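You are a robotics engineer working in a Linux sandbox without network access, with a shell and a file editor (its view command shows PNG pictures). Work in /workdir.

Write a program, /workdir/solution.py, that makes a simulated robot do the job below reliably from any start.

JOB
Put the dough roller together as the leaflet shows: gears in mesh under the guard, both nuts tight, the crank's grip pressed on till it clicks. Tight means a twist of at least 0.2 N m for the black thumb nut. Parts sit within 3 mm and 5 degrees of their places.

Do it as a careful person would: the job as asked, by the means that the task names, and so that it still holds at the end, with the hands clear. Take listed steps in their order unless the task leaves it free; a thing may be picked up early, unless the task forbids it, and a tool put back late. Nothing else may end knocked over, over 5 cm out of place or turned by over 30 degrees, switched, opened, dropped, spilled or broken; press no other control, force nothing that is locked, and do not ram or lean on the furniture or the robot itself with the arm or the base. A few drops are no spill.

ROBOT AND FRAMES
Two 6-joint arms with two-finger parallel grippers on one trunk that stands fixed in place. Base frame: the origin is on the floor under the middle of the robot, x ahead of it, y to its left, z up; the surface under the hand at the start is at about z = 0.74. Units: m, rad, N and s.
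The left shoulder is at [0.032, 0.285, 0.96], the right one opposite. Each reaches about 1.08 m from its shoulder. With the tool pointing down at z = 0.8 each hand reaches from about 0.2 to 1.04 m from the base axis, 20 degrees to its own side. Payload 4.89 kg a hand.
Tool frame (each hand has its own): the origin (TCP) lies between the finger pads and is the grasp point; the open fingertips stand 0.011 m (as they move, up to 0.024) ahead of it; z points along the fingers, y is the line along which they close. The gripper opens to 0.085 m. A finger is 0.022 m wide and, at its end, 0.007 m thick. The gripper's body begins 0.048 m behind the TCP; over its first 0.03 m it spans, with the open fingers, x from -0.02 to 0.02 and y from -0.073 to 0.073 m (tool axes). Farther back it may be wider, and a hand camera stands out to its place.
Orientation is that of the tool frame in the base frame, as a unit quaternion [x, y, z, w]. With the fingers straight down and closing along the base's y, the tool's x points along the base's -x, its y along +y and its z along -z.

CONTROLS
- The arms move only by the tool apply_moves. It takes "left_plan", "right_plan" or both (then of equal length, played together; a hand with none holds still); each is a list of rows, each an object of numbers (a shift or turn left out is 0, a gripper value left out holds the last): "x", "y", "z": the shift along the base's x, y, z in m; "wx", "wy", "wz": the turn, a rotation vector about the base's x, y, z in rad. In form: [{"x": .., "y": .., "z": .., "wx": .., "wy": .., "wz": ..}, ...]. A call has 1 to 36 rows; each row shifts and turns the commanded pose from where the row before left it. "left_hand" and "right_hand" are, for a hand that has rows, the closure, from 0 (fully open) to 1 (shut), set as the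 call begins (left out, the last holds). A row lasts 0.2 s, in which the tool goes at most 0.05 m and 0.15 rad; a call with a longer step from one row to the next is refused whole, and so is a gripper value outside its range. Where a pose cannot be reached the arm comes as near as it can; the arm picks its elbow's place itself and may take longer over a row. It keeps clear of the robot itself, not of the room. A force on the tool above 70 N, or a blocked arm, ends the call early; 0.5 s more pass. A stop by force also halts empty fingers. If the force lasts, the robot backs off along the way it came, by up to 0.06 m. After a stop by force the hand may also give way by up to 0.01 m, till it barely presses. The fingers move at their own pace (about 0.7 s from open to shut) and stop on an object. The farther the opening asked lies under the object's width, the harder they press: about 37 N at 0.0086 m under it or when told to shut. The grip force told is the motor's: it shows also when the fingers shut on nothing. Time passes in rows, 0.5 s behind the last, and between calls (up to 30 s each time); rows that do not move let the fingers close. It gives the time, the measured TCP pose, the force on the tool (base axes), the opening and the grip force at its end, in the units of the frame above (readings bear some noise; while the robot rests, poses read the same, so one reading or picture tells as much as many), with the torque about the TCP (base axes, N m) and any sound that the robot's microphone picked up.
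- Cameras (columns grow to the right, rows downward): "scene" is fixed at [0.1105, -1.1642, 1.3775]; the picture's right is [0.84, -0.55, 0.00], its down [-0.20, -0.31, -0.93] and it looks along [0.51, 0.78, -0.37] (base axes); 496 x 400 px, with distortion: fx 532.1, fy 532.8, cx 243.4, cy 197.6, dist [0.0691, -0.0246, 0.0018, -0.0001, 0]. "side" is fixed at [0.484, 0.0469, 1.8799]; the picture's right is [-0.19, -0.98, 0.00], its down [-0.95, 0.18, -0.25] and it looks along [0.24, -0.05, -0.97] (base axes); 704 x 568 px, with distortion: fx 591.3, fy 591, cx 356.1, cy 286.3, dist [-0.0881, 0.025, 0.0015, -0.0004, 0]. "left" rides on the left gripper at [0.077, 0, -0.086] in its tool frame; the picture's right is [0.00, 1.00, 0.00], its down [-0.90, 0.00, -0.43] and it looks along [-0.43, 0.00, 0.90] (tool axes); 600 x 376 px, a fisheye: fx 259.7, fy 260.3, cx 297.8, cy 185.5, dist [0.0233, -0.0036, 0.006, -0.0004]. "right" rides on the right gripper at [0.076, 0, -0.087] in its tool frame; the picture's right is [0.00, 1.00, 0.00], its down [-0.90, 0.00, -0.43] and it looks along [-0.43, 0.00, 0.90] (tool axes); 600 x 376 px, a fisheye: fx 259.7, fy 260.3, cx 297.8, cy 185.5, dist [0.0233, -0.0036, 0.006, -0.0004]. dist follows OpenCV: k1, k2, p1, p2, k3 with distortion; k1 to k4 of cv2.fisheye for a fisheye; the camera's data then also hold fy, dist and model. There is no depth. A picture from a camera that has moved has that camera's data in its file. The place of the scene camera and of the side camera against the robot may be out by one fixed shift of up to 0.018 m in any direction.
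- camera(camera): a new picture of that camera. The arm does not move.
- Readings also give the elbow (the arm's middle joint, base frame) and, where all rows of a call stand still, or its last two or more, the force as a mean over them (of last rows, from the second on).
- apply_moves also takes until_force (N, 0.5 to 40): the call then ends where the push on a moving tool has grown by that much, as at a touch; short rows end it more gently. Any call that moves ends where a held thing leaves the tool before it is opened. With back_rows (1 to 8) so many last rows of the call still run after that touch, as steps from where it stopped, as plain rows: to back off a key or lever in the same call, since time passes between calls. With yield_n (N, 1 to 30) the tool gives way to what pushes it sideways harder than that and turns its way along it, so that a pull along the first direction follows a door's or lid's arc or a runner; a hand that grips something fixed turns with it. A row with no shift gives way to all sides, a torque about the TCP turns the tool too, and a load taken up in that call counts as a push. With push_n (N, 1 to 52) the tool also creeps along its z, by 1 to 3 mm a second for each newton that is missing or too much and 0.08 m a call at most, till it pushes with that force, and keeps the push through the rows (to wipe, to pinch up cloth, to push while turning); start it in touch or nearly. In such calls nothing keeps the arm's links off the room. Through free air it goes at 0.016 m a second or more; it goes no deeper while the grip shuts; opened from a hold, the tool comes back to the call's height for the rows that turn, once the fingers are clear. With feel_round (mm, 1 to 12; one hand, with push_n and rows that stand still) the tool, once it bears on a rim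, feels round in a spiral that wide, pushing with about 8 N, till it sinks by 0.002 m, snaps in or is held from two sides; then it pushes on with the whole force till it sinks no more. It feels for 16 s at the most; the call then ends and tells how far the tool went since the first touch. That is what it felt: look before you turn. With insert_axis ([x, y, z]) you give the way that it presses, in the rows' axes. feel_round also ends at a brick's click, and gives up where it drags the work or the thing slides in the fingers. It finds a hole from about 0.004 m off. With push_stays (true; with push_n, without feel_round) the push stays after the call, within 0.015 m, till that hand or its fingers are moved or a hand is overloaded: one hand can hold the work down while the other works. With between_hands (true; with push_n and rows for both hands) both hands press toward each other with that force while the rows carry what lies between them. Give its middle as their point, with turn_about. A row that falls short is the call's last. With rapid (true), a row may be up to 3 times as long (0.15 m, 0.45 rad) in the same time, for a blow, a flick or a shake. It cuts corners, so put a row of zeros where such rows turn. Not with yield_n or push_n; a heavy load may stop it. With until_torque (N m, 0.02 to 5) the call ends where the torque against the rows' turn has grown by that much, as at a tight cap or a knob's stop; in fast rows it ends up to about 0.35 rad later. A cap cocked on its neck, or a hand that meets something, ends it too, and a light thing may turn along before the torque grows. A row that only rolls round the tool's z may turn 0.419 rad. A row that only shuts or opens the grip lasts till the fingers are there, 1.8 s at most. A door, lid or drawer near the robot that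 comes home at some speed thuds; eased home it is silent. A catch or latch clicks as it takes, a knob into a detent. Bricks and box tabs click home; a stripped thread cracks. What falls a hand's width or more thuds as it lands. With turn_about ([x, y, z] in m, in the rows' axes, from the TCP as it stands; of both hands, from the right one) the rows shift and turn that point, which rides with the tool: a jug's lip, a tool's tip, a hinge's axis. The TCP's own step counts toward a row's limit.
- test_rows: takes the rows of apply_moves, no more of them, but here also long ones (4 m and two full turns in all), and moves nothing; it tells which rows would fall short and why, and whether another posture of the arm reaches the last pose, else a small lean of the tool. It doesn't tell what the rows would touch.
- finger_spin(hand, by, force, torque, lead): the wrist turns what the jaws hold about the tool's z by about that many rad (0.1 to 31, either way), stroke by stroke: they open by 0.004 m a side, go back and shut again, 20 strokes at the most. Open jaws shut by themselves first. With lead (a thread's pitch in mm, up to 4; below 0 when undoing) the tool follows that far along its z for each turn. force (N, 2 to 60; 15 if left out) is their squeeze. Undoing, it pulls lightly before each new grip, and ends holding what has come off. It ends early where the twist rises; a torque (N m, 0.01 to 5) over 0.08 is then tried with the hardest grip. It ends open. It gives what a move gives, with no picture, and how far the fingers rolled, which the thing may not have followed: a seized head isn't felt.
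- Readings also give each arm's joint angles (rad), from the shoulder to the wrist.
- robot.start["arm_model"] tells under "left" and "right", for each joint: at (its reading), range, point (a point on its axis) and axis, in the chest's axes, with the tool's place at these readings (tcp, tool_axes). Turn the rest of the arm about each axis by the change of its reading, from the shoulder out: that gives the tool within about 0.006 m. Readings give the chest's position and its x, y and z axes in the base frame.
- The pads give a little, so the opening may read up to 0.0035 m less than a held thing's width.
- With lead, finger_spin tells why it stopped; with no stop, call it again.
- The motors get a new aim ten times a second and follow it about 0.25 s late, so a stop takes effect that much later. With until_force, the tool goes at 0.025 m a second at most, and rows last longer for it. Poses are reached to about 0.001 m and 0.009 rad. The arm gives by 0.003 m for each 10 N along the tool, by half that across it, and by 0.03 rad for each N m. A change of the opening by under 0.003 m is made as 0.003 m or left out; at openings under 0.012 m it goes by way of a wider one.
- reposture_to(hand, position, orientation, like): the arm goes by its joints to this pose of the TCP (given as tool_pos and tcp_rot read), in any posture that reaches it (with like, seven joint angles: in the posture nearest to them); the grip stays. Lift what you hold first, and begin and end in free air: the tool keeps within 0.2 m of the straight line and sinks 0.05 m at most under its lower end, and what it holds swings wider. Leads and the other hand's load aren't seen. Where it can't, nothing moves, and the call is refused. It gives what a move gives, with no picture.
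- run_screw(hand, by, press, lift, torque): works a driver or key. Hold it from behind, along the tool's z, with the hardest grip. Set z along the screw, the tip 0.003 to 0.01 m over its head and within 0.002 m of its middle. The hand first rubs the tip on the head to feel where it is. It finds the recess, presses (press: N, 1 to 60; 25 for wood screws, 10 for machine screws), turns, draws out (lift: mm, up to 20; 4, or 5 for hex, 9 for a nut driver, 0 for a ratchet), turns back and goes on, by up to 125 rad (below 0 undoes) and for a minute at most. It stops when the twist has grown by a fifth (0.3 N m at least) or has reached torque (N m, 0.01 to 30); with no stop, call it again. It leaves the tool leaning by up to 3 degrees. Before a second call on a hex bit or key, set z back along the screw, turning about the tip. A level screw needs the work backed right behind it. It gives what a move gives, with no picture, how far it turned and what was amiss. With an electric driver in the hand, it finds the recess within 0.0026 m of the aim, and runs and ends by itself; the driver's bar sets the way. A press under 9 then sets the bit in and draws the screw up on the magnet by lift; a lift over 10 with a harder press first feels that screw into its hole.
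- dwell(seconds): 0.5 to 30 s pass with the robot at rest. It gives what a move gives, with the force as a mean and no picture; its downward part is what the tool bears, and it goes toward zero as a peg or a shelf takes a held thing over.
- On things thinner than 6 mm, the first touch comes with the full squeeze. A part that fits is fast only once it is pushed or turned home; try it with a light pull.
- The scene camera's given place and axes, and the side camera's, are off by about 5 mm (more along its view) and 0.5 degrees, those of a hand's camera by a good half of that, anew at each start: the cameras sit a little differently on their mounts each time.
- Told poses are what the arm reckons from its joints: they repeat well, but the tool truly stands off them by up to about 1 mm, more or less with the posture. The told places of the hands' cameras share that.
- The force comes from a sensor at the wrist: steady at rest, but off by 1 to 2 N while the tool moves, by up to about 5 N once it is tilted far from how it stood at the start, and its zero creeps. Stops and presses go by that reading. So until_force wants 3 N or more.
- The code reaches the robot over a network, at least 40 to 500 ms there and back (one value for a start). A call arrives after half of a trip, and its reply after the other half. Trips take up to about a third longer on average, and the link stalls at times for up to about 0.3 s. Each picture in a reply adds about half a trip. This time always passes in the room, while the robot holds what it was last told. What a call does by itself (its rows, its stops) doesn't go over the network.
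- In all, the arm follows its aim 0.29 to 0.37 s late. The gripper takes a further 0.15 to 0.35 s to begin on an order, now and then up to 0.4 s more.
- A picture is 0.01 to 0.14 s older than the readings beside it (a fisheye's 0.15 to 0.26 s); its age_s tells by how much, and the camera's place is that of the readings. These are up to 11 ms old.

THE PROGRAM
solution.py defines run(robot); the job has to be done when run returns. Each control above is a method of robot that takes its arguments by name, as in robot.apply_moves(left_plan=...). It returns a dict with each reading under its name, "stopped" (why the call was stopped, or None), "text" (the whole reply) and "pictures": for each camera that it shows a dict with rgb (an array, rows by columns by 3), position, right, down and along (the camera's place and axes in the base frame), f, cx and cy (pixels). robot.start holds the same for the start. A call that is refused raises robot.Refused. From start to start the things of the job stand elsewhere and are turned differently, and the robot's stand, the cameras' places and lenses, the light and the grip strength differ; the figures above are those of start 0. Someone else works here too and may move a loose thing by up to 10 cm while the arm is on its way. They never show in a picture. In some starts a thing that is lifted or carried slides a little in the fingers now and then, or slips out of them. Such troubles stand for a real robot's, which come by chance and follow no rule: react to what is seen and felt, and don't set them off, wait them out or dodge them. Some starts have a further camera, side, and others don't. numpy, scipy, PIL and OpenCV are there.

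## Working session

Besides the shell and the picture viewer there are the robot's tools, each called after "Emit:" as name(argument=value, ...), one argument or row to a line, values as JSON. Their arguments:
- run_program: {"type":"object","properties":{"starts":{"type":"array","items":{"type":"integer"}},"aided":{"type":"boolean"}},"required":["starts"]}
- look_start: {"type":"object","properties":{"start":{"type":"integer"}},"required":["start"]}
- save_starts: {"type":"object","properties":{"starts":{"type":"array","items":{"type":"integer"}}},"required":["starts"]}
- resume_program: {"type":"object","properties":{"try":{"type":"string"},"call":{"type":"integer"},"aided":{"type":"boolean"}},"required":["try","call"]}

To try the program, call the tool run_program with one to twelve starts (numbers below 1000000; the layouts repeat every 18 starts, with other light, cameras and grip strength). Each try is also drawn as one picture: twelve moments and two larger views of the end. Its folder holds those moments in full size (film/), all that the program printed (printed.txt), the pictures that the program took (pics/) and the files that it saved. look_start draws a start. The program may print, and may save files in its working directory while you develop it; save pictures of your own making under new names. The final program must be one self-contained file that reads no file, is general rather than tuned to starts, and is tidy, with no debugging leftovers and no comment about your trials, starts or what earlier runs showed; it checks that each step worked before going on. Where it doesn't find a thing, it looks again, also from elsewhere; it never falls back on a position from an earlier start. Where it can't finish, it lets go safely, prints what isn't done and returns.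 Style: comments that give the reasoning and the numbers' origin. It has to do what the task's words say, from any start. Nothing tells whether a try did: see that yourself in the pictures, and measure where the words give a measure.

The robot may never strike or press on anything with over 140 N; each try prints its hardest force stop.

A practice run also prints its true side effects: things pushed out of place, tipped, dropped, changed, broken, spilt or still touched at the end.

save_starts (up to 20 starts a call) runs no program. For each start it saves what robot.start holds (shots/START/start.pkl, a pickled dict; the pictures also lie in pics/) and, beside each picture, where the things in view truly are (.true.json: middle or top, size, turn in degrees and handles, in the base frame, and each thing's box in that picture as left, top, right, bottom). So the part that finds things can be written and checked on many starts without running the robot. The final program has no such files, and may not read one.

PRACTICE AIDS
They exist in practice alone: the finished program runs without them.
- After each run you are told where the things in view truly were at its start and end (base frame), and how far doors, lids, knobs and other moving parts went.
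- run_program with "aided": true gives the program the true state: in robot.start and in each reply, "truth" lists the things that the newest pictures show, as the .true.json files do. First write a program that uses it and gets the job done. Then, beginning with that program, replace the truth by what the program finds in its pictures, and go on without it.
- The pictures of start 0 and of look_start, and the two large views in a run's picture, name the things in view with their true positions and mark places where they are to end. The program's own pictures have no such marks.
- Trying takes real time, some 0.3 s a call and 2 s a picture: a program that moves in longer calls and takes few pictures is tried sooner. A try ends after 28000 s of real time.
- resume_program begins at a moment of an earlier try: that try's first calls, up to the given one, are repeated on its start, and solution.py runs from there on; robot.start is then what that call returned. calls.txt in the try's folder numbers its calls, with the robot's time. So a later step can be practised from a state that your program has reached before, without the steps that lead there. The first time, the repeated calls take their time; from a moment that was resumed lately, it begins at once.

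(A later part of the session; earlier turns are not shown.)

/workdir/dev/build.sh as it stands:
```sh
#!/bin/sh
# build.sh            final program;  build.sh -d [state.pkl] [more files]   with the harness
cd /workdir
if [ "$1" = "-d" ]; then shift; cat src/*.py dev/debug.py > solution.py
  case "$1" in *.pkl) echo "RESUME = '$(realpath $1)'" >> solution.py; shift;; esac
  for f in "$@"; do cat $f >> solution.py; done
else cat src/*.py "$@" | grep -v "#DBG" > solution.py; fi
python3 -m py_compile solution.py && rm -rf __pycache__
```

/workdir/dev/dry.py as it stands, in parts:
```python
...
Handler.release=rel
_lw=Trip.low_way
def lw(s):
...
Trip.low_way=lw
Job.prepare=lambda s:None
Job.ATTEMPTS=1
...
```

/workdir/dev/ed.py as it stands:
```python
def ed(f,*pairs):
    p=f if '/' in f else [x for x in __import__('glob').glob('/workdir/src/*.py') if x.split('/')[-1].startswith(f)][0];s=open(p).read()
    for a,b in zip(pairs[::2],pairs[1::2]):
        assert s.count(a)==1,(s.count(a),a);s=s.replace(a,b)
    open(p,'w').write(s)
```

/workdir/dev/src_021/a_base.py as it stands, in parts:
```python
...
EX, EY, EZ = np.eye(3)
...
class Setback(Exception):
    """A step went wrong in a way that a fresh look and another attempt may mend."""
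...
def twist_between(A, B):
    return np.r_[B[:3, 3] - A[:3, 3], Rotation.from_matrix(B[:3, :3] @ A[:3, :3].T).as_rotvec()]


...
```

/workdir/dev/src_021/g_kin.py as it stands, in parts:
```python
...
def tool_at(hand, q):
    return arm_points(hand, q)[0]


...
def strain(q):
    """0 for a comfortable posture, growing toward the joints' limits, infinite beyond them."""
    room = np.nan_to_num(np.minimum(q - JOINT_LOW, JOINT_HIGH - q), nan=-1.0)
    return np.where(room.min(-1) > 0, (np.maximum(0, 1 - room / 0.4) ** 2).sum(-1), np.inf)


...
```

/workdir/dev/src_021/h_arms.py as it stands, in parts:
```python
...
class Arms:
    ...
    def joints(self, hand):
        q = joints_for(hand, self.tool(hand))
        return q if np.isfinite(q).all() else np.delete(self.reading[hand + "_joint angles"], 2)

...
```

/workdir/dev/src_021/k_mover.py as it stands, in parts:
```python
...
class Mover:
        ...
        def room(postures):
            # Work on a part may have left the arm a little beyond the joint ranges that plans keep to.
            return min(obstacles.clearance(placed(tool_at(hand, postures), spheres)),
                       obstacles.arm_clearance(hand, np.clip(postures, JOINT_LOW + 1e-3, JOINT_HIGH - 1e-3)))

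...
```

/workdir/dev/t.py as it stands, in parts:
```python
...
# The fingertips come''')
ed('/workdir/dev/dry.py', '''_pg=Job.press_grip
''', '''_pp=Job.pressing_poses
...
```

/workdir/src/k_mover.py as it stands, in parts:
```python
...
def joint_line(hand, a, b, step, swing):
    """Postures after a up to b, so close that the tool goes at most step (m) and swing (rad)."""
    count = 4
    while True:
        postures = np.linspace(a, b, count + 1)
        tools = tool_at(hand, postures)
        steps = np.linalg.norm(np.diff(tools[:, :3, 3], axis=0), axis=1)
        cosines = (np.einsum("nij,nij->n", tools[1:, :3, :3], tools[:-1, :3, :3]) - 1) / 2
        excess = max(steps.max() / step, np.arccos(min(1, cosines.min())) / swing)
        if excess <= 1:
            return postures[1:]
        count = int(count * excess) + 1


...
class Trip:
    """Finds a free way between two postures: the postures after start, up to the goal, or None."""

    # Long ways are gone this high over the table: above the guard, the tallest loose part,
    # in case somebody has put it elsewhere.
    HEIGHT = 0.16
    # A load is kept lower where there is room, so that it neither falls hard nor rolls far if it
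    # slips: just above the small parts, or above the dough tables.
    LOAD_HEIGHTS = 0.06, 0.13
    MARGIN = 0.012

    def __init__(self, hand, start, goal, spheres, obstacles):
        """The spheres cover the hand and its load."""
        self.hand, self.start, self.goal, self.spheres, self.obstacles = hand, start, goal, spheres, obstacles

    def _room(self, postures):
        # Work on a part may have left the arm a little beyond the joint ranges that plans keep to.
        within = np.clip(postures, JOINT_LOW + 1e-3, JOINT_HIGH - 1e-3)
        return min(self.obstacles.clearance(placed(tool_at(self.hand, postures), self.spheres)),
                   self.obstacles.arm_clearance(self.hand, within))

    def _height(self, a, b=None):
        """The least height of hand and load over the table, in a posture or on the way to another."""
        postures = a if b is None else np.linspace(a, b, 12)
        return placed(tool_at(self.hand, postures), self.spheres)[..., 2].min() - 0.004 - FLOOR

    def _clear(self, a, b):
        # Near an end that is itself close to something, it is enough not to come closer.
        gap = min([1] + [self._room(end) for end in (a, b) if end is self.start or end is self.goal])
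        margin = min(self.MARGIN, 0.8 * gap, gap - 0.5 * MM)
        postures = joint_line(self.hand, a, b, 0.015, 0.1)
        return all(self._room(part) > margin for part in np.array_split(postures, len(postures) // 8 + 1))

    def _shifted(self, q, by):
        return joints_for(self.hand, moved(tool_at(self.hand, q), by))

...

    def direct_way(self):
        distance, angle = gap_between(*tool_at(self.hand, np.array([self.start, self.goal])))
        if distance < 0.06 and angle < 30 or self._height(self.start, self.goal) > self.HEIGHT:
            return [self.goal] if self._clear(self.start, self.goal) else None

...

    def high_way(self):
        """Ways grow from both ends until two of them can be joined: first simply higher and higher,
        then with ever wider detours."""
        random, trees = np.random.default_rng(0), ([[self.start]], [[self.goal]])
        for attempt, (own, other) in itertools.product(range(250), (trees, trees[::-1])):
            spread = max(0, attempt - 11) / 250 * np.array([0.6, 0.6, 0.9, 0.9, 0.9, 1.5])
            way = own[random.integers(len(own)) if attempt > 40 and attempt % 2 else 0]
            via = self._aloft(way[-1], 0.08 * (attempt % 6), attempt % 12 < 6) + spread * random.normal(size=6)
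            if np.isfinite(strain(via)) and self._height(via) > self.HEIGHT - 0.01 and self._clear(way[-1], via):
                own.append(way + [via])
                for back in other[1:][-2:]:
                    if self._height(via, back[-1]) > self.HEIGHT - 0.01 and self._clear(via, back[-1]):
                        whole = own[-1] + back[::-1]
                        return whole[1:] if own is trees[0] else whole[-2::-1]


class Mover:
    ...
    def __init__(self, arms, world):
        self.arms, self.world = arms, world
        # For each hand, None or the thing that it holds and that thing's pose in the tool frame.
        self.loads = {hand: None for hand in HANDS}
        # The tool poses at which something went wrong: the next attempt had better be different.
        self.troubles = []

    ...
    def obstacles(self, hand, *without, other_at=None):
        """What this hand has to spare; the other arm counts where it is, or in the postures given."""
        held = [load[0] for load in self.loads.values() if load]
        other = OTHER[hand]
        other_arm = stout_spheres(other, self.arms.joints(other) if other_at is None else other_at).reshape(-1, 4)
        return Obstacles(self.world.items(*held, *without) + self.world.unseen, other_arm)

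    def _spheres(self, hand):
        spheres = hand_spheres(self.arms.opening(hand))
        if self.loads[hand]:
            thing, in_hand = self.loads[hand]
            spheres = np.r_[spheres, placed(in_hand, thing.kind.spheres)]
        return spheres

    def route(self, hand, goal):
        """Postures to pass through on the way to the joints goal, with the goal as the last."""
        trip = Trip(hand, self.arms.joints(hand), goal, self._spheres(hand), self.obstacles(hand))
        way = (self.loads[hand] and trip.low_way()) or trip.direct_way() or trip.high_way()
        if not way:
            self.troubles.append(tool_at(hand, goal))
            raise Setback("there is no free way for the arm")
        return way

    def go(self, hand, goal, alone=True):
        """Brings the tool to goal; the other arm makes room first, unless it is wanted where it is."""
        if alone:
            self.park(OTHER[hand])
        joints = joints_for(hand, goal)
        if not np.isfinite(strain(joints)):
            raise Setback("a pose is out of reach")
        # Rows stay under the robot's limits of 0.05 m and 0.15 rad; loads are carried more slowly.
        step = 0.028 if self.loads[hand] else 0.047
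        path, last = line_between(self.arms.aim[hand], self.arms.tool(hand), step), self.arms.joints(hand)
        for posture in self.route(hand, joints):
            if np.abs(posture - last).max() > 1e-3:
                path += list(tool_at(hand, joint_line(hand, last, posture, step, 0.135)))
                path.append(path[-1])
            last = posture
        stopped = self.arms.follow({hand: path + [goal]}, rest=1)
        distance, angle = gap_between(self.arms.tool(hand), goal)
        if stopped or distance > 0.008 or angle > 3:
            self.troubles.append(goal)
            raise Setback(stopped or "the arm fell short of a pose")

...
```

```bash
cd /workdir/dev; python3 - <<'EOF'
from ed import ed
p='/workdir/src/k_mover.py';s=open(p).read()
a=s.index('    def direct_way(self):');b=s.index('    def high_way(self):')
s=s[:a]+'''    def low_start(self):
        """The postures for a load's first stretch: straight toward the goal and low, for as far as there is room."""
        way, tools = [self.start], tool_at(self.hand, np.array([self.start, self.goal]))
        stations = [self.start, *joint_line(self.hand, self.start, self.goal, 0.05, 0.4)]
        for q, spot in zip(stations, np.linspace(*tools[:, :3, 3], len(stations))):
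            onto_line = (spot - tool_at(self.hand, q)[:3, 3]) * (1, 1, 0)
            for height in self.LOAD_HEIGHTS:
                low = self._shifted(q, onto_line + (height - self._height(q)) * EZ)
                if np.isfinite(strain(low)) and np.abs(low - q).max() < 1.5 and self._clear(way[-1], low, self.LOAD_MARGIN):
                    way.append(low)
                    break
            else:
                break
        return way[1:]

    def direct_way(self):
        twist = twist_between(*tool_at(self.hand, np.array([self.start, self.goal])))
        short = np.linalg.norm(twist[:2]) < 0.06 and np.linalg.norm(twist[3:]) < 0.52
        if (short or self._height(self.start, self.goal) > self.HEIGHT) and self._clear(self.start, self.goal):
            return [self.goal]

'''+s[b:]
a=s.index('    def route(self, hand, goal):');b=s.index('    def go(self, hand, goal, alone=True):')
s=s[:a]+'''    def route(self, hand, goal):
        """The way to the joints goal as legs, each a list of postures, after which the arm pauses."""
        trip = functools.partial(Trip, hand, goal, self._spheres(hand), self.obstacles(hand))
        start = self.arms.joints(hand)
        way = trip(start).direct_way()
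        low = trip(start).low_start() if self.loads[hand] and not way else []
        way = len(low) > 2 and (trip(low[-1]).direct_way() or trip(low[-1]).high_way())
        if way:
            return [low[:1], low[1:]] + [[q] for q in way]
        way = trip(start).direct_way() or trip(start).high_way()
        if not way:
            self.troubles.append(tool_at(hand, goal))
            raise Setback("there is no free way for the arm")
        return [[q] for q in way]

'''+s[b:]
open(p,'w').write(s)
ed('k_','''        way = trip(start).direct_way()
        low = trip(start).low_start() if self.loads[hand] and not way else []
        way = len(low) > 2 and (trip(low[-1]).direct_way() or trip(low[-1]).high_way())
        if way:
            return [low[:1], low[1:]] + [[q] for q in way]
        way = trip(start).direct_way() or trip(start).high_way()
        if not way:
            self.troubles.append(tool_at(hand, goal))
            raise Setback("there is no free way for the arm")
        return [[q] for q in way]
''','''        low = trip(start).low_start() if self.loads[hand] and not trip(start).direct_way() else []
        for legs in [[low[:1], low[1:]]] * (len(low) > 2) + [[]]:
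            rest = trip(low[-1] if legs else start)
            way = rest.direct_way() or rest.high_way()
            if way:
                return legs + [[q] for q in way]
        self.troubles.append(tool_at(hand, goal))
        raise Setback("there is no free way for the arm")
''',
'''    def __init__(self, hand, start, goal, spheres, obstacles):''','''    def __init__(self, hand, goal, spheres, obstacles, start):''',
'''    # slips: just above the small parts, or above the dough tables.
    LOAD_HEIGHTS = 0.06, 0.13
    MARGIN = 0.012
''','''    # slips. It gets a wider berth there, as it may have swung in the fingers.
    LOAD_HEIGHTS = 0.05, 0.075, 0.1, 0.125
    MARGIN, LOAD_MARGIN = 0.012, 0.025
''',
'''    def _clear(self, a, b):''','''    def _clear(self, a, b, margin=MARGIN):''',
'''margin = min(self.MARGIN, 0.8''','''margin = min(margin, 0.8''',
'''        for posture in self.route(hand, joints):
            if np.abs(posture - last).max() > 1e-3:
                path += list(tool_at(hand, joint_line(hand, last, posture, step, 0.135)))
                path.append(path[-1])
            last = posture
''','''        for leg in self.route(hand, joints):
            for posture in leg:
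                if np.abs(posture - last).max() > 1e-3:
                    path += list(tool_at(hand, joint_line(hand, last, posture, step, 0.135)))
                last = posture
            # The arm runs late, and would cut the corner.
            path.append(path[-1])
''',
'''    count = 4
    while True:
        postures = np.linspace(a, b, count + 1)''','''    count = 2
    while True:
        postures = np.linspace(a, b, count + 1)''',
'''        """The postures for a load's first stretch: straight toward the goal and low, for as far as there is room."""
''','''        """The postures for a load's first stretch: straight toward the goal and low, for as far as there is room."""
        if self._height(self.start) > self.LOAD_HEIGHTS[-1]:
            return []
''')
s=open('/workdir/dev/dry.py').read()
a=s.index('_lw=Trip.low_way');b=s.index('Job.prepare=lambda')
s=s[:a]+'''_lw=Trip.low_start
def lw(s):
    w=_lw(s)
    if os.environ.get('LOW'):
        d=np.linalg.norm((tool_at(s.hand,s.start)-tool_at(s.hand,s.goal))[:2,3])
        LOG[-1]+=f'[{d*100:.0f}:'+('-' if not w else ''.join(str(round((s._height(q)-.05)/.025)) for q in w)+f',s{np.linalg.norm((tool_at(s.hand,w[-1])-tool_at(s.hand,s.goal))[:2,3])*100:.0f}')+']'
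    return w
Trip.low_start=lw
'''+s[b:]
open('/workdir/dev/dry.py','w').write(s)
EOF
(LOW=1 python3 dry.py 0 1 2 > d1.txt 2>&1 & LOW=1 python3 dry.py 9 10 12 > d2.txt 2>&1; wait); cat d1.txt d2.txt
```

```text
0 318 110 907s cpu25 gri:l4[19:00000,s0]>4 fra:l10 fra:r20 rol:l8[26:00002,s11]>8 blo:r0[36:00000011,s11]>0 blo:l0[17:001,s10]>0 rol:l8[27:00000,s12]>8 kee:r0[28:000000,s13]>0 kee:r15[49:00,s44]>15 gua:r0[45:0000,s32]>0 pla:r0[42:000000,s21]>0 nut:l0[40:0000000110,s0]>0 nut:r0[27:0,s27]>0 nut:l0[14:001,s8]>0 tab:r0[43:000,s33]>0 tab:r15[32:0000,s18]>15 cra:l30[18:000000000,s0](s102,26)>60 gri:l4[19:00220,s8](s76,32)>30 hold[-30.   0. 204.]0 push:l0
1 261 94 730s cpu19 rol:l8[24:011111,s14]>8 blo:r0[29:000012,s11]>0 blo:r30[28:0,s28]>30 rol:l8[24:000000,s14]>8 kee:r0[32:00002,s19]>0 kee:r15[27:000000,s8]>15 gua:r0[57:000000000000,s12]>0 pla:r0[41:000000,s20]>0 nut:l0[36:000000,s18]>0 nut:l0[27:000003,s8]>0 tab:r0[40:0000,s27]>0 tab:r0[49:00000000000,s4]>0 cra:l45[35:000000001,s0](s97,26)>45 gri:l11[20:000000,s0](s88,32)>15 hold[-30.   0. 204.]0 push:l0
2 308 106 873s cpu26 rol:l8[30:00111,s17]>8 blo:r0[33:0000123,s13]>0 blo:r15[14:003,s9]>15 rol:l8[33:00000,s19]>8 kee:r0[57:000000000,s25]>0 kee:r15[27:000002,s8]>15 gua:r15[46:0000,s34]>15 pla:r0[31:00003,s16]>0 nut:l0[18:001,s12]>0 nut:l0[45:000001,s25]>0 tab:r0[44:0000000,s17]>0 tab:l30[44:00,s40]>30 tab:l0[34:000,s26]>0 cra:l0[12:010000,s0]>0 cra:r30[25:0,s25](s68,26)>60 gri:l4[20:000000,s0]>4 gri:r11[29:001,s23](s90,32)>15 hold[-30.   0. 204.]0 push:r0
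9 278 98 778s cpu23 rol:l8[32:01112,s16]>8 blo:l0[21:0001,s10]>0 blo:r15[20:00012,s11]>15 rol:l8[31:00003,s16]>8 kee:r15[56:0,s56]>15 kee:r15[44:001222,s24]>15 gua:r15[37:00000,s22]>15 pla:r0n[25:0,s25]>0 nut:l0[28:00000012,s10]>0 nut:l0[17:0002332,s8]>0 tab:r0[26:0,s26]>0 tab:r0[31:0000001,s4]>0 cra:r30[38:023,s30](s65,26)>60 gri:l4[29:00000000,s0]>4 gri:r11[37:0,s37](s87,32)>15 hold[-30.   0. 204.]0 push:r0
10 283 100 772s cpu19 fra:l10 fra:r0 rol:l8[29:0000,s17]>8 blo:r0[31:0000000,s10]>0 blo:l0[22:0000023,s9]>0 rol:l8[30:00002,s13]>8 kee:r0[26:000001,s12]>0 kee:r0[50:00000000000,s11]>0 gua:r0[15:03,s12]>0 pla:l0[34:0,s34]>0 nut:l0[25:0,s25]>0 nut:l0[16:0001,s8]>0 tab:l15[33:00,s29]>15 tab:r0[43:000000001,s5]>0 cra:l30[23:000000000,s0](s65,26)>60 gri:l11[7:0000,s0](s87,32)>15 hold[ 40.  -0. 204.]0 push:l0
12 324 108 913s cpu23 fra:l20 fra:r20 rol:l8[39:0111103,s15]>8 blo:l0[19:0001,s10]>0 blo:r0[35:00000003,s8]>0 rol:l8[41:0000002,s16]>8 kee:r0[26:01122,s11]>0 kee:r15[23:00000,s10]>15 gua:r30[61:00000,s46]>60 gua:l0[20:00000000,s4]>0 pla:r0[30:001,s22]>0 nut:l0[23:0000,s14]>0 nut:l0[46:000000000,s15]>0 tab:r15[54:00000000,s22]>15 tab:r30[23:0000000,s3]>30 cra:l15[62:00000,s45]>15 cra:r30[12:0000000000,s0](s103,26)>60 gri:l4[65:00000000,s35](s90,26)>30 hold[-30.   0. 204.]0 push:r0
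```

```bash
cd /workdir/dev; python3 - <<'EOF'
from ed import ed
ed('k_','''                if np.isfinite(strain(low)) and np.abs(low - q).max() < 1.5 and self._clear(way[-1], low, self.LOAD_MARGIN):
''','''                if (np.isfinite(strain(low)) and np.abs(low - q).max() < 1.5
                        and self._room(low) > self.LOAD_MARGIN and self._clear(way[-1], low, self.LOAD_MARGIN)):
''')
EOF
(LOW=1 python3 dry.py 0 1 2 3 4 5 6 7 8 > d1.txt 2>&1 &  LOW=1 python3 dry.py 9 10 11 12 13 14 15 16 17 > d2.txt 2>&1; wait); head -2 d1.txt;  head -1 d2.txt; cat d1.txt d2.txt | cut -c1-24 | tr '\n' ';'; grep -c -E "FAIL|NOHOLD|NOSIDE|Error" d1.txt d2.txt; cd ..; dev/build.sh -d
```

```text
0 318 110 907s cpu24 gri:l4[19:00000,s0]>4 fra:l10 fra:r20 rol:l8[26:00002,s11]>8 blo:r0[36:00000011,s11]>0 blo:l0[17:001,s10]>0 rol:l8[27:00000,s12]>8 kee:r0[28:000000,s13]>0 kee:r15[49:00,s44]>15 gua:r0[45:0000,s32]>0 pla:r0[42:000000,s21]>0 nut:l0[40:0000000110,s0]>0 nut:r0[27:-]>0 nut:l0[14:001,s8]>0 tab:r0[43:000,s33]>0 tab:r15[32:0000,s18]>15 cra:l30[18:000000000,s0](s102,26)>60 gri:l4[19:00220,s8](s76,32)>30 hold[-30.   0. 204.]0 push:l0
1 261 94 730s cpu19 rol:l8[24:011111,s14]>8 blo:r0[29:000012,s11]>0 blo:r30[28:-]>30 rol:l8[24:000000,s14]>8 kee:r0[32:00002,s19]>0 kee:r15[27:000000,s8]>15 gua:r0[57:000000000000,s12]>0 pla:r0[41:000000,s20]>0 nut:l0[36:000000,s18]>0 nut:l0[27:000003,s8]>0 tab:r0[40:0000,s27]>0 tab:r0[49:00000000000,s4]>0 cra:l45[35:000000001,s0](s97,26)>45 gri:l11[20:000000,s0](s88,32)>15 hold[-30.   0. 204.]0 push:l0
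9 278 98 778s cpu24 rol:l8[32:01112,s16]>8 blo:l0[21:0001,s10]>0 blo:r15[20:00012,s11]>15 rol:l8[31:00003,s16]>8 kee:r15[56:0,s56]>15 kee:r15[44:001222,s24]>15 gua:r15[37:00000,s22]>15 pla:r0n[25:13,s22]>0 nut:l0[28:00000012,s10]>0 nut:l0[17:0002332,s8]>0 tab:r0[26:0,s26]>0 tab:r0[31:0000001,s4]>0 cra:r30[38:023,s30](s65,26)>60 gri:l4[29:00000000,s0]>4 gri:r11[37:-](s87,32)>15 hold[-30.   0. 204.]0 push:r0
0 318 110 907s cpu24 gri;1 261 94 730s cpu19 rol:;2 308 106 872s cpu26 rol;3 317 108 866s cpu30 fra;4 308 106 870s cpu19 rol;5 285 100 785s cpu21 fra;6 313 108 888s cpu19 fra;7 278 98 778s cpu22 rol:;8 283 98 793s cpu20 rol:;9 278 98 778s cpu24 rol:;10 283 100 772s cpu19 fr;11 273 98 762s cpu20 rol;12 324 108 913s cpu22 fr;13 302 104 845s cpu23 fr;14 273 98 742s cpu17 rol;15 269 98 734s cpu18 rol;16 259 94 716s cpu20 rol;17 322 108 875s cpu24 fr;d1.txt:0
d2.txt:0
```

Emit:
run_program(
  starts=[42,43,45,46,48,49,50,53,54,56],
)

```text
start 42: the program ran to its end; ended at 4657 s after 838 calls; force stops 0; side effects: none; picture: runs/024_start42/film.png
truly, at the start (base frame, m): blue roller frame middle [0.726, 0.107, 0.833], turned -177.0 degrees; long drive roller middle [0.742, 0.372, 0.769], turned 53.0 degrees; short top roller middle [0.81, 0.345, 0.769], turned 56.0 degrees; top plate middle [0.673, -0.213, 0.76], turned -100.0 degrees; red gear guard middle [0.931, -0.07, 0.813], turned -151.0 degrees; bronze bearing block middle [0.754, -0.37, 0.758], turned 5.0 degrees; black keeper block middle [0.57, -0.29, 0.753], turned 161.0 degrees; white dough table middle [0.785, -0.222, 0.798], turned 98.0 degrees; bronze bearing block middle [0.859, -0.048, 0.758], turned -96.0 degrees; black keeper block middle [0.53, -0.207, 0.753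], turned -36.0 degrees; white dough table middle [0.999, -0.228, 0.798], turned -85.0 degrees; roller crank middle [0.553, -0.057, 0.76], turned -28.0 degrees; black thumb nut middle [0.543, 0.217, 0.747], turned -62.0 degrees; black thumb nut middle [0.566, 0.387, 0.747], turned -81.0 degrees; walnut crank grip middle [0.513, 0.071, 0.751], turned 50.0 degrees; beech parts board middle [0.776, 0.361, 0.748], turned -102.0 degrees
truly, at the end (base frame, m): blue roller frame middle [0.663, 0.082, 0.833], turned 83.0 degrees; long drive roller middle [0.66, 0.063, 0.838], turned -7.0 degrees; short top roller middle [0.662, 0.075, 0.874], turned 173.0 degrees; top plate middle [0.661, 0.067, 0.911], turned -97.0 degrees; red gear guard middle [0.674, 0.173, 0.828], turned 84.0 degrees; bronze bearing block middle [0.67, 0.147, 0.863], turned -97.0 degrees; black keeper block middle [0.651, -0.015, 0.894], turned -97.0 degrees; white dough table middle [0.785, -0.222, 0.798], turned 98.0 degrees; bronze bearing block middle [0.651, -0.015, 0.863], turned -97.0 degrees; black keeper block middle [0.671, 0.148, 0.894], turned -97.0 degrees; white dough table middle [0.999, -0.228, 0.798], turned -85.0 degrees; roller crank middle [0.553, -0.057, 0.76], turned -28.0 degrees; black thumb nut middle [0.69, 0.145, 0.923], turned -114.0 degrees; black thumb nut middle [0.566, 0.387, 0.747], turned -81.0 degrees; walnut crank grip middle [0.497, 0.083, 0.751], turned 139.0 degrees
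Stopped: the thumb nut is not fast. Not done: thumb nut at the gears' end (not fast), thumb nut at the crank's end, dough table, dough table, crank, crank's grip.
calls 838 setbacks ['stopped in row 8 (right hand): the held thing left', 'stopped in row 35 (left hand): the held thing left', 'stopped in row 17 (left hand): the held thing left', 'the thumb nut does not sit at its place', 'stopped in row 24 (left hand): the held thing left', 'the thumb nut is not fast', 'the thumb nut is not fast', 'the thumb nut is not fast', 'the thumb nut is not fast', 'the thumb nut is not fast', 'the thumb nut is not fast', 'the thumb nut is not fast']

start 43: the program ran to its end; ended at 1921 s after 595 calls; force stops 0; side effects: none; picture: runs/024_start43/film.png
truly, at the start (base frame, m): blue roller frame middle [0.613, 0.129, 0.833], turned 26.0 degrees; long drive roller middle [0.614, 0.44, 0.769], turned 63.0 degrees; short top roller middle [0.685, 0.424, 0.769], turned 65.0 degrees; top plate middle [0.527, -0.185, 0.76], turned -94.0 degrees; red gear guard middle [0.384, -0.102, 0.813], turned 165.0 degrees; bronze bearing block middle [0.39, -0.212, 0.758], turned -89.0 degrees; black keeper block middle [0.643, -0.147, 0.753], turned 171.0 degrees; white dough table middle [0.815, -0.18, 0.798], turned -82.0 degrees; bronze bearing block middle [0.385, 0.117, 0.758], turned -12.0 degrees; black keeper block middle [0.411, 0.055, 0.753], turned -132.0 degrees; white dough table middle [0.701, -0.366, 0.798], turned 24.0 degrees; roller crank middle [0.515, 0.345, 0.76], turned -170.0 degrees; black thumb nut middle [0.369, 0.219, 0.747], turned 170.0 degrees; black thumb nut middle [0.423, 0.266, 0.747], turned 66.0 degrees; walnut crank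 grip middle [0.393, 0.36, 0.751], turned -50.0 degrees; beech parts board middle [0.524, -0.23, 0.754], turned -94.0 degrees
truly, at the end (base frame, m): blue roller frame middle [0.613, 0.129, 0.833], turned 26.0 degrees; long drive roller middle [0.596, 0.121, 0.838], turned -64.0 degrees; short top roller middle [0.606, 0.126, 0.874], turned 116.0 degrees; top plate middle [0.598, 0.122, 0.911], turned -154.0 degrees; red gear guard middle [0.694, 0.169, 0.828], turned 26.0 degrees; bronze bearing block middle [0.525, 0.086, 0.863], turned -154.0 degrees; black keeper block middle [0.672, 0.158, 0.894], turned -154.0 degrees; white dough table middle [0.573, 0.176, 0.813], turned -154.0 degrees; bronze bearing block middle [0.672, 0.158, 0.863], turned 26.0 degrees; black keeper block middle [0.525, 0.086, 0.894], turned 26.0 degrees; white dough table middle [0.625, 0.068, 0.813], turned 26.0 degrees; roller crank middle [0.496, 0.07, 0.805], turned 117.0 degrees; black thumb nut middle [0.516, 0.104, 0.922], turned 172.0 degrees; black thumb nut middle [0.681, 0.14, 0.922], turned 119.0 degrees; walnut crank grip middle [0.482, 0.06, 0.77], turned -64.0 degrees
The dough roller is put together.
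calls 595 setbacks ['stopped in row 7 (right hand): the held thing left', 'the crank is not on its shaft']

start 45: the program ran to its end; ended at 1296 s after 357 calls; force stops 0; side effects: none; picture: runs/024_start45/film.png
truly, at the start (base frame, m): blue roller frame middle [0.768, 0.033, 0.833], turned 83.0 degrees; long drive roller middle [0.789, 0.362, 0.769], turned 52.0 degrees; short top roller middle [0.856, 0.334, 0.769], turned 54.0 degrees; top plate middle [0.694, -0.231, 0.76], turned -94.0 degrees; red gear guard middle [0.568, -0.144, 0.813], turned -65.0 degrees; bronze bearing block middle [0.594, -0.005, 0.758], turned 109.0 degrees; black keeper block middle [0.913, -0.442, 0.753], turned -59.0 degrees; white dough table middle [0.794, -0.201, 0.798], turned -90.0 degrees; bronze bearing block middle [0.948, -0.152, 0.758], turned 89.0 degrees; black keeper block middle [0.708, -0.495, 0.753], turned -144.0 degrees; white dough table middle [0.846, -0.356, 0.798], turned 3.0 degrees; roller crank middle [0.611, 0.243, 0.76], turned -91.0 degrees; black thumb nut middle [0.538, 0.214, 0.747], turned -163.0 degrees; black thumb nut middle [0.613, 0.051, 0.747], turned -166.0 degrees; walnut crank grip middle [0.555, 0.42, 0.751], turned -93.0 degrees; beech parts board middle [0.691, -0.276, 0.754], turned -94.0 degrees
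truly, at the end (base frame, m): blue roller frame middle [0.768, 0.033, 0.833], turned 83.0 degrees; long drive roller middle [0.765, 0.014, 0.838], turned -7.0 degrees; short top roller middle [0.856, 0.334, 0.769], turned 111.0 degrees; top plate middle [0.694, -0.231, 0.76], turned -94.0 degrees; red gear guard middle [0.568, -0.144, 0.813], turned -65.0 degrees; bronze bearing block middle [0.726, 0.052, 0.772], turned -54.0 degrees; black keeper block middle [0.913, -0.442, 0.753], turned -59.0 degrees; white dough table middle [0.794, -0.201, 0.798], turned -90.0 degrees; bronze bearing block middle [0.948, -0.152, 0.758], turned 89.0 degrees; black keeper block middle [0.708, -0.495, 0.753], turned -144.0 degrees; white dough table middle [0.846, -0.356, 0.798], turned 3.0 degrees; roller crank middle [0.611, 0.243, 0.76], turned -91.0 degrees; black thumb nut middle [0.538, 0.214, 0.747], turned -163.0 degrees; black thumb nut middle [0.55, 0.0, 0.747], turned 179.0 degrees; walnut crank grip middle [0.555, 0.42, 0.751], turned -93.0 degrees
Stopped: the top roller cannot be put out of the way. Not done: bronze block at the gears' end, bronze block at the crank's end, top roller, keeper at the gears' end, keeper at the crank's end, guard, top plate, thumb nut at the gears' end, thumb nut at the crank's end, dough table, dough table, crank, crank's grip.
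calls 357 setbacks ['stopped in row 18 (left hand): the held thing left', 'the top roller cannot be put out of the way', 'the top roller cannot be put out of the way', 'the top roller cannot be put out of the way', 'the top roller cannot be put out of the way', 'the top roller cannot be put out of the way', 'the top roller cannot be put out of the way', 'the top roller cannot be put out of the way', 'the top roller cannot be put out of the way', 'the top roller cannot be put out of the way']

start 46: the program ran to its end; ended at 2091 s after 563 calls; force stops 0; side effects: none; picture: runs/024_start46/film.png
truly, at the start (base frame, m): blue roller frame middle [0.716, 0.097, 0.833], turned -163.0 degrees; long drive roller middle [0.752, 0.421, 0.769], turned 62.0 degrees; short top roller middle [0.823, 0.405, 0.769], turned 65.0 degrees; top plate middle [0.672, -0.167, 0.76], turned -99.0 degrees; red gear guard middle [0.761, -0.14, 0.813], turned 179.0 degrees; bronze bearing block middle [0.566, -0.187, 0.758], turned 19.0 degrees; black keeper block middle [0.562, -0.119, 0.753], turned -35.0 degrees; white dough table middle [0.874, -0.094, 0.798], turned 8.0 degrees; bronze bearing block middle [0.522, 0.014, 0.758], turned 159.0 degrees; black keeper block middle [0.489, -0.28, 0.753], turned -106.0 degrees; white dough table middle [0.801, -0.332, 0.798], turned -83.0 degrees; roller crank middle [0.528, 0.442, 0.76], turned 153.0 degrees; black thumb nut middle [0.643, 0.278, 0.747], turned 130.0 degrees; black thumb nut middle [0.623, 0.353, 0.747], turned -126.0 degrees; walnut crank grip middle [0.522, 0.235, 0.751], turned -108.0 degrees; beech parts board middle [0.788, 0.416, 0.748], turned -94.0 degrees
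truly, at the end (base frame, m): blue roller frame middle [0.722, 0.107, 0.833], turned -53.0 degrees; long drive roller middle [0.711, 0.122, 0.838], turned 37.0 degrees; short top roller middle [0.718, 0.113, 0.874], turned -143.0 degrees; top plate middle [0.713, 0.12, 0.911], turned 127.0 degrees; red gear guard middle [0.777, 0.034, 0.828], turned -53.0 degrees; bronze bearing block middle [0.663, 0.186, 0.863], turned 127.0 degrees; black keeper block middle [0.762, 0.055, 0.894], turned 127.0 degrees; white dough table middle [0.76, 0.156, 0.813], turned -53.0 degrees; bronze bearing block middle [0.762, 0.054, 0.863], turned 127.0 degrees; black keeper block middle [0.664, 0.185, 0.894], turned -53.0 degrees; white dough table middle [0.665, 0.084, 0.813], turned -53.0 degrees; roller crank middle [0.646, 0.213, 0.805], turned -143.0 degrees; black thumb nut middle [0.746, 0.042, 0.922], turned -171.0 degrees; black thumb nut middle [0.679, 0.198, 0.922], turned 100.0 degrees; walnut crank grip middle [0.638, 0.229, 0.77], turned -144.0 degrees
The dough roller is put together.
calls 563 setbacks []

start 48: the program ran to its end; ended at 2096 s after 655 calls; force stops 0; side effects: none; picture: runs/024_start48/film.png
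truly, at the start (base frame, m): blue roller frame middle [0.751, 0.099, 0.833], turned 163.0 degrees; long drive roller middle [0.852, 0.413, 0.769], turned 56.0 degrees; short top roller middle [0.922, 0.39, 0.769], turned 59.0 degrees; top plate middle [0.821, -0.173, 0.76], turned -86.0 degrees; red gear guard middle [0.719, -0.335, 0.751], turned 60.0 degrees; bronze bearing block middle [0.554, 0.169, 0.758], turned 82.0 degrees; black keeper block middle [0.732, -0.156, 0.753], turned 63.0 degrees; white dough table middle [0.957, -0.039, 0.798], turned 105.0 degrees; bronze bearing block middle [0.625, -0.385, 0.758], turned 91.0 degrees; black keeper block middle [0.644, -0.264, 0.753], turned -80.0 degrees; white dough table middle [0.957, -0.26, 0.798], turned -73.0 degrees; roller crank middle [0.687, 0.41, 0.76], turned 177.0 degrees; black thumb nut middle [0.74, 0.315, 0.747], turned -110.0 degrees; black thumb nut middle [0.578, 0.439, 0.747], turned -66.0 degrees; walnut crank grip middle [0.749, 0.5, 0.751], turned -108.0 degrees; beech parts board middle [0.887, 0.404, 0.748], turned -99.0 degrees
truly, at the end (base frame, m): blue roller frame middle [0.693, 0.049, 0.833], turned 53.0 degrees; long drive roller middle [0.682, 0.034, 0.838], turned -37.0 degrees; short top roller middle [0.688, 0.042, 0.874], turned -37.0 degrees; top plate middle [0.682, 0.035, 0.911], turned -127.0 degrees; red gear guard middle [0.748, 0.121, 0.828], turned 54.0 degrees; bronze bearing block middle [0.634, -0.03, 0.863], turned 53.0 degrees; black keeper block middle [0.732, 0.101, 0.894], turned -127.0 degrees; white dough table middle [0.731, 0.0, 0.813], turned -127.0 degrees; bronze bearing block middle [0.732, 0.101, 0.863], turned 53.0 degrees; black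 keeper block middle [0.634, -0.03, 0.894], turned 53.0 degrees; white dough table middle [0.635, 0.071, 0.813], turned -127.0 degrees; roller crank middle [0.615, -0.057, 0.805], turned 144.0 degrees; black thumb nut middle [0.618, -0.018, 0.922], turned 90.0 degrees; black thumb nut middle [0.749, 0.089, 0.922], turned -142.0 degrees; walnut crank grip middle [0.606, -0.071, 0.77], turned 143.0 degrees
The dough roller is put together.
calls 655 setbacks ['the keeper is not where it was']

start 49: the program ran to its end; ended at 2005 s after 583 calls; force stops 0; side effects: none; picture: runs/024_start49/film.png
truly, at the start (base frame, m): blue roller frame middle [0.782, 0.064, 0.833], turned -178.0 degrees; long drive roller middle [0.794, 0.313, 0.769], turned 66.0 degrees; short top roller middle [0.866, 0.301, 0.769], turned 68.0 degrees; top plate middle [0.711, -0.3, 0.76], turned -79.0 degrees; red gear guard middle [0.823, -0.095, 0.813], turned -17.0 degrees; bronze bearing block middle [0.619, -0.078, 0.758], turned -38.0 degrees; black keeper block middle [1.017, -0.259, 0.753], turned -175.0 degrees; white dough table middle [0.955, -0.047, 0.798], turned 83.0 degrees; bronze bearing block middle [0.598, -0.181, 0.758], turned 65.0 degrees; black keeper block middle [0.575, -0.285, 0.753], turned -146.0 degrees; white dough table middle [0.93, -0.473, 0.798], turned 3.0 degrees; roller crank middle [0.651, 0.336, 0.76], turned -38.0 degrees; black thumb nut middle [0.595, 0.25, 0.747], turned 137.0 degrees; black thumb nut middle [0.741, -0.103, 0.747], turned 85.0 degrees; walnut crank grip middle [0.939, 0.341, 0.751], turned 3.0 degrees; beech parts board middle [0.83, 0.31, 0.748], turned -90.0 degrees
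truly, at the end (base frame, m): blue roller frame middle [0.697, 0.068, 0.833], turned -98.0 degrees; long drive roller middle [0.699, 0.086, 0.838], turned -8.0 degrees; short top roller middle [0.698, 0.075, 0.874], turned 172.0 degrees; top plate middle [0.699, 0.084, 0.911], turned -98.0 degrees; red gear guard middle [0.684, -0.023, 0.828], turned -99.0 degrees; bronze bearing block middle [0.711, 0.164, 0.863], turned -98.0 degrees; black keeper block middle [0.711, 0.164, 0.894], turned -98.0 degrees; white dough table middle [0.64, 0.092, 0.813], turned 82.0 degrees; bronze bearing block middle [0.688, 0.002, 0.863], turned 82.0 degrees; black keeper block middle [0.688, 0.002, 0.894], turned 82.0 degrees; white dough table middle [0.759, 0.076, 0.813], turned 82.0 degrees; roller crank middle [0.717, 0.197, 0.805], turned 171.0 degrees; black thumb nut middle [0.73, 0.162, 0.922], turned -147.0 degrees; black thumb nut middle [0.668, 0.005, 0.922], turned 72.0 degrees; walnut crank grip middle [0.723, 0.213, 0.77], turned -8.0 degrees
The dough roller is put together.
calls 583 setbacks ['stopped in row 12 (left hand): the held thing left']

start 50: the program ran to its end; ended at 1892 s after 563 calls; force stops 0; side effects: none; picture: runs/024_start50/film.png
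truly, at the start (base frame, m): blue roller frame middle [0.763, -0.06, 0.833], turned -85.0 degrees; long drive roller middle [0.819, 0.217, 0.769], turned 68.0 degrees; short top roller middle [0.892, 0.209, 0.769], turned 71.0 degrees; top plate middle [0.775, -0.345, 0.76], turned -87.0 degrees; red gear guard middle [0.648, -0.452, 0.813], turned -155.0 degrees; bronze bearing block middle [1.006, -0.176, 0.758], turned -64.0 degrees; black keeper block middle [0.619, -0.202, 0.753], turned 156.0 degrees; white dough table middle [0.95, -0.283, 0.798], turned -64.0 degrees; bronze bearing block middle [0.584, -0.105, 0.758], turned 173.0 degrees; black keeper block middle [0.558, -0.282, 0.753], turned -119.0 degrees; white dough table middle [0.992, -0.444, 0.798], turned -24.0 degrees; roller crank middle [0.721, 0.134, 0.76], turned -178.0 degrees; black thumb nut middle [0.695, 0.355, 0.747], turned -6.0 degrees; black thumb nut middle [0.831, 0.397, 0.747], turned 64.0 degrees; walnut crank grip middle [0.607, 0.093, 0.751], turned 17.0 degrees; beech parts board middle [0.855, 0.215, 0.748], turned -87.0 degrees
truly, at the end (base frame, m): blue roller frame middle [0.762, -0.06, 0.833], turned -85.0 degrees; long drive roller middle [0.76, -0.042, 0.838], turned 5.0 degrees; short top roller middle [0.762, -0.053, 0.874], turned -175.0 degrees; top plate middle [0.76, -0.045, 0.911], turned 95.0 degrees; red gear guard middle [0.771, -0.151, 0.828], turned -84.0 degrees; bronze bearing block middle [0.753, 0.037, 0.863], turned -84.0 degrees; black keeper block middle [0.769, -0.126, 0.894], turned 95.0 degrees; white dough table middle [0.702, -0.05, 0.813], turned -85.0 degrees; bronze bearing block middle [0.769, -0.126, 0.863], turned -84.0 degrees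; black keeper block middle [0.754, 0.037, 0.894], turned -85.0 degrees; white dough table middle [0.821, -0.039, 0.813], turned 95.0 degrees; roller crank middle [0.751, 0.07, 0.805], turned -175.0 degrees; black thumb nut middle [0.773, 0.039, 0.922], turned 101.0 degrees; black thumb nut middle [0.749, -0.128, 0.922], turned -120.0 degrees; walnut crank grip middle [0.75, 0.087, 0.77], turned -175.0 degrees
The dough roller is put together.
calls 563 setbacks []

start 53: the program ran to its end; ended at 2094 s after 635 calls; force stops 0; side effects: none; picture: runs/024_start53/film.png
truly, at the start (base frame, m): blue roller frame middle [0.521, 0.075, 0.833], turned -173.0 degrees; long drive roller middle [0.5, 0.347, 0.769], turned 82.0 degrees; short top roller middle [0.573, 0.355, 0.769], turned 84.0 degrees; top plate middle [0.455, -0.265, 0.76], turned -90.0 degrees; red gear guard middle [0.332, -0.392, 0.813], turned 106.0 degrees; bronze bearing block middle [0.361, -0.044, 0.758], turned 161.0 degrees; black keeper block middle [0.26, -0.212, 0.753], turned -165.0 degrees; white dough table middle [0.638, -0.104, 0.798], turned 162.0 degrees; bronze bearing block middle [0.349, -0.151, 0.758], turned 96.0 degrees; black keeper block middle [0.348, -0.275, 0.753], turned 122.0 degrees; white dough table middle [0.603, -0.354, 0.798], turned -80.0 degrees; roller crank middle [0.316, 0.351, 0.76], turned -111.0 degrees; black thumb nut middle [0.327, 0.471, 0.747], turned 33.0 degrees; black thumb nut middle [0.278, 0.129, 0.747], turned 74.0 degrees; walnut crank grip middle [0.38, 0.334, 0.751], turned 75.0 degrees; leaflet middle [0.81, 0.23, 0.873], turned -92.0 degrees
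truly, at the end (base frame, m): blue roller frame middle [0.421, 0.081, 0.833], turned 157.0 degrees; long drive roller middle [0.438, 0.074, 0.838], turned 67.0 degrees; short top roller middle [0.429, 0.078, 0.874], turned -113.0 degrees; top plate middle [0.437, 0.074, 0.911], turned 157.0 degrees; red gear guard middle [0.337, 0.117, 0.828], turned 157.0 degrees; bronze bearing block middle [0.361, 0.106, 0.863], turned -23.0 degrees; black keeper block middle [0.512, 0.043, 0.894], turned 158.0 degrees; white dough table middle [0.413, 0.019, 0.813], turned -22.0 degrees; bronze bearing block middle [0.512, 0.043, 0.863], turned 157.0 degrees; black keeper block middle [0.361, 0.106, 0.894], turned 157.0 degrees; white dough table middle [0.459, 0.13, 0.813], turned 158.0 degrees; roller crank middle [0.543, 0.033, 0.805], turned -112.0 degrees; black thumb nut middle [0.504, 0.025, 0.922], turned 155.0 degrees; black thumb nut middle [0.368, 0.125, 0.922], turned -162.0 degrees; walnut crank grip middle [0.56, 0.029, 0.77], turned 67.0 degrees
The dough roller is put together.
calls 635 setbacks []

start 54: the program ran to its end; ended at 2181 s after 630 calls; force stops 0; side effects: none; picture: runs/024_start54/film.png
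truly, at the start (base frame, m): blue roller frame middle [0.799, 0.034, 0.833], turned -1.0 degrees; long drive roller middle [0.77, 0.283, 0.769], turned 64.0 degrees; short top roller middle [0.842, 0.27, 0.769], turned 67.0 degrees; top plate middle [0.711, -0.354, 0.76], turned -95.0 degrees; red gear guard middle [0.906, -0.511, 0.813], turned -80.0 degrees; bronze bearing block middle [0.593, -0.309, 0.758], turned -124.0 degrees; black keeper block middle [0.605, -0.22, 0.753], turned 166.0 degrees; white dough table middle [0.859, -0.218, 0.798], turned -93.0 degrees; bronze bearing block middle [0.683, -0.113, 0.758], turned -99.0 degrees; black keeper block middle [0.881, -0.387, 0.753], turned -50.0 degrees; white dough table middle [1.008, -0.308, 0.798], turned 37.0 degrees; roller crank middle [0.581, 0.243, 0.76], turned 114.0 degrees; black thumb nut middle [0.915, 0.297, 0.747], turned -135.0 degrees; black thumb nut middle [0.66, 0.212, 0.747], turned -103.0 degrees; walnut crank grip middle [0.619, 0.106, 0.751], turned 172.0 degrees; beech parts board middle [0.707, -0.399, 0.754], turned -95.0 degrees
truly, at the end (base frame, m): blue roller frame middle [0.719, 0.029, 0.833], turned -21.0 degrees; long drive roller middle [0.701, 0.035, 0.838], turned 70.0 degrees; short top roller middle [0.711, 0.032, 0.874], turned -110.0 degrees; top plate middle [0.704, 0.035, 0.911], turned -21.0 degrees; red gear guard middle [0.804, -0.003, 0.828], turned -21.0 degrees; bronze bearing block middle [0.781, 0.006, 0.863], turned 160.0 degrees; black keeper block middle [0.627, 0.064, 0.894], turned 160.0 degrees; white dough table middle [0.725, 0.091, 0.813], turned 160.0 degrees; bronze bearing block middle [0.627, 0.064, 0.863], turned 160.0 degrees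; black keeper block middle [0.781, 0.006, 0.894], turned 160.0 degrees; white dough table middle [0.683, -0.021, 0.813], turned 160.0 degrees; roller crank middle [0.597, 0.076, 0.805], turned -111.0 degrees; black thumb nut middle [0.773, -0.013, 0.922], turned -58.0 degrees; black thumb nut middle [0.634, 0.082, 0.922], turned 170.0 degrees; walnut crank grip middle [0.581, 0.083, 0.77], turned -110.0 degrees
The dough roller is put together.
calls 630 setbacks []

start 56: the program ran to its end; ended at 2061 s after 600 calls; force stops 0; side effects: none; picture: runs/024_start56/film.png
truly, at the start (base frame, m): blue roller frame middle [0.759, 0.041, 0.833], turned 94.0 degrees; long drive roller middle [0.803, 0.351, 0.769], turned 77.0 degrees; short top roller middle [0.876, 0.354, 0.769], turned 79.0 degrees; top plate middle [0.708, -0.291, 0.76], turned -88.0 degrees; red gear guard middle [0.833, -0.284, 0.813], turned 73.0 degrees; bronze bearing block middle [0.616, -0.198, 0.758], turned -82.0 degrees; black keeper block middle [0.605, -0.448, 0.753], turned -86.0 degrees; white dough table middle [0.981, 0.029, 0.798], turned -2.0 degrees; bronze bearing block middle [0.907, -0.066, 0.758], turned 129.0 degrees; black keeper block middle [0.947, -0.252, 0.753], turned 159.0 degrees; white dough table middle [0.965, -0.432, 0.798], turned 175.0 degrees; roller crank middle [0.583, 0.047, 0.76], turned 82.0 degrees; black thumb nut middle [0.595, 0.127, 0.747], turned -31.0 degrees; black thumb nut middle [0.63, 0.379, 0.747], turned 173.0 degrees; walnut crank grip middle [0.565, 0.221, 0.751], turned -9.0 degrees; beech parts board middle [0.71, -0.336, 0.754], turned -88.0 degrees
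truly, at the end (base frame, m): blue roller frame middle [0.759, 0.041, 0.833], turned 94.0 degrees; long drive roller middle [0.76, 0.023, 0.838], turned 4.0 degrees; short top roller middle [0.76, 0.033, 0.874], turned -176.0 degrees; top plate middle [0.761, 0.025, 0.911], turned 94.0 degrees; red gear guard middle [0.753, 0.132, 0.828], turned 94.0 degrees; bronze bearing block middle [0.755, 0.107, 0.863], turned -86.0 degrees; black keeper block middle [0.755, 0.107, 0.894], turned -86.0 degrees; white dough table middle [0.819, 0.029, 0.813], turned -86.0 degrees; bronze bearing block middle [0.766, -0.057, 0.863], turned 94.0 degrees; black keeper block middle [0.765, -0.057, 0.894], turned -86.0 degrees; white dough table middle [0.7, 0.022, 0.813], turned -86.0 degrees; roller crank middle [0.769, -0.089, 0.805], turned -176.0 degrees; black thumb nut middle [0.746, -0.058, 0.922], turned 177.0 degrees; black thumb nut middle [0.775, 0.108, 0.922], turned 51.0 degrees; walnut crank grip middle [0.772, -0.106, 0.77], turned 3.0 degrees
The dough roller is put together.
calls 600 setbacks []
```

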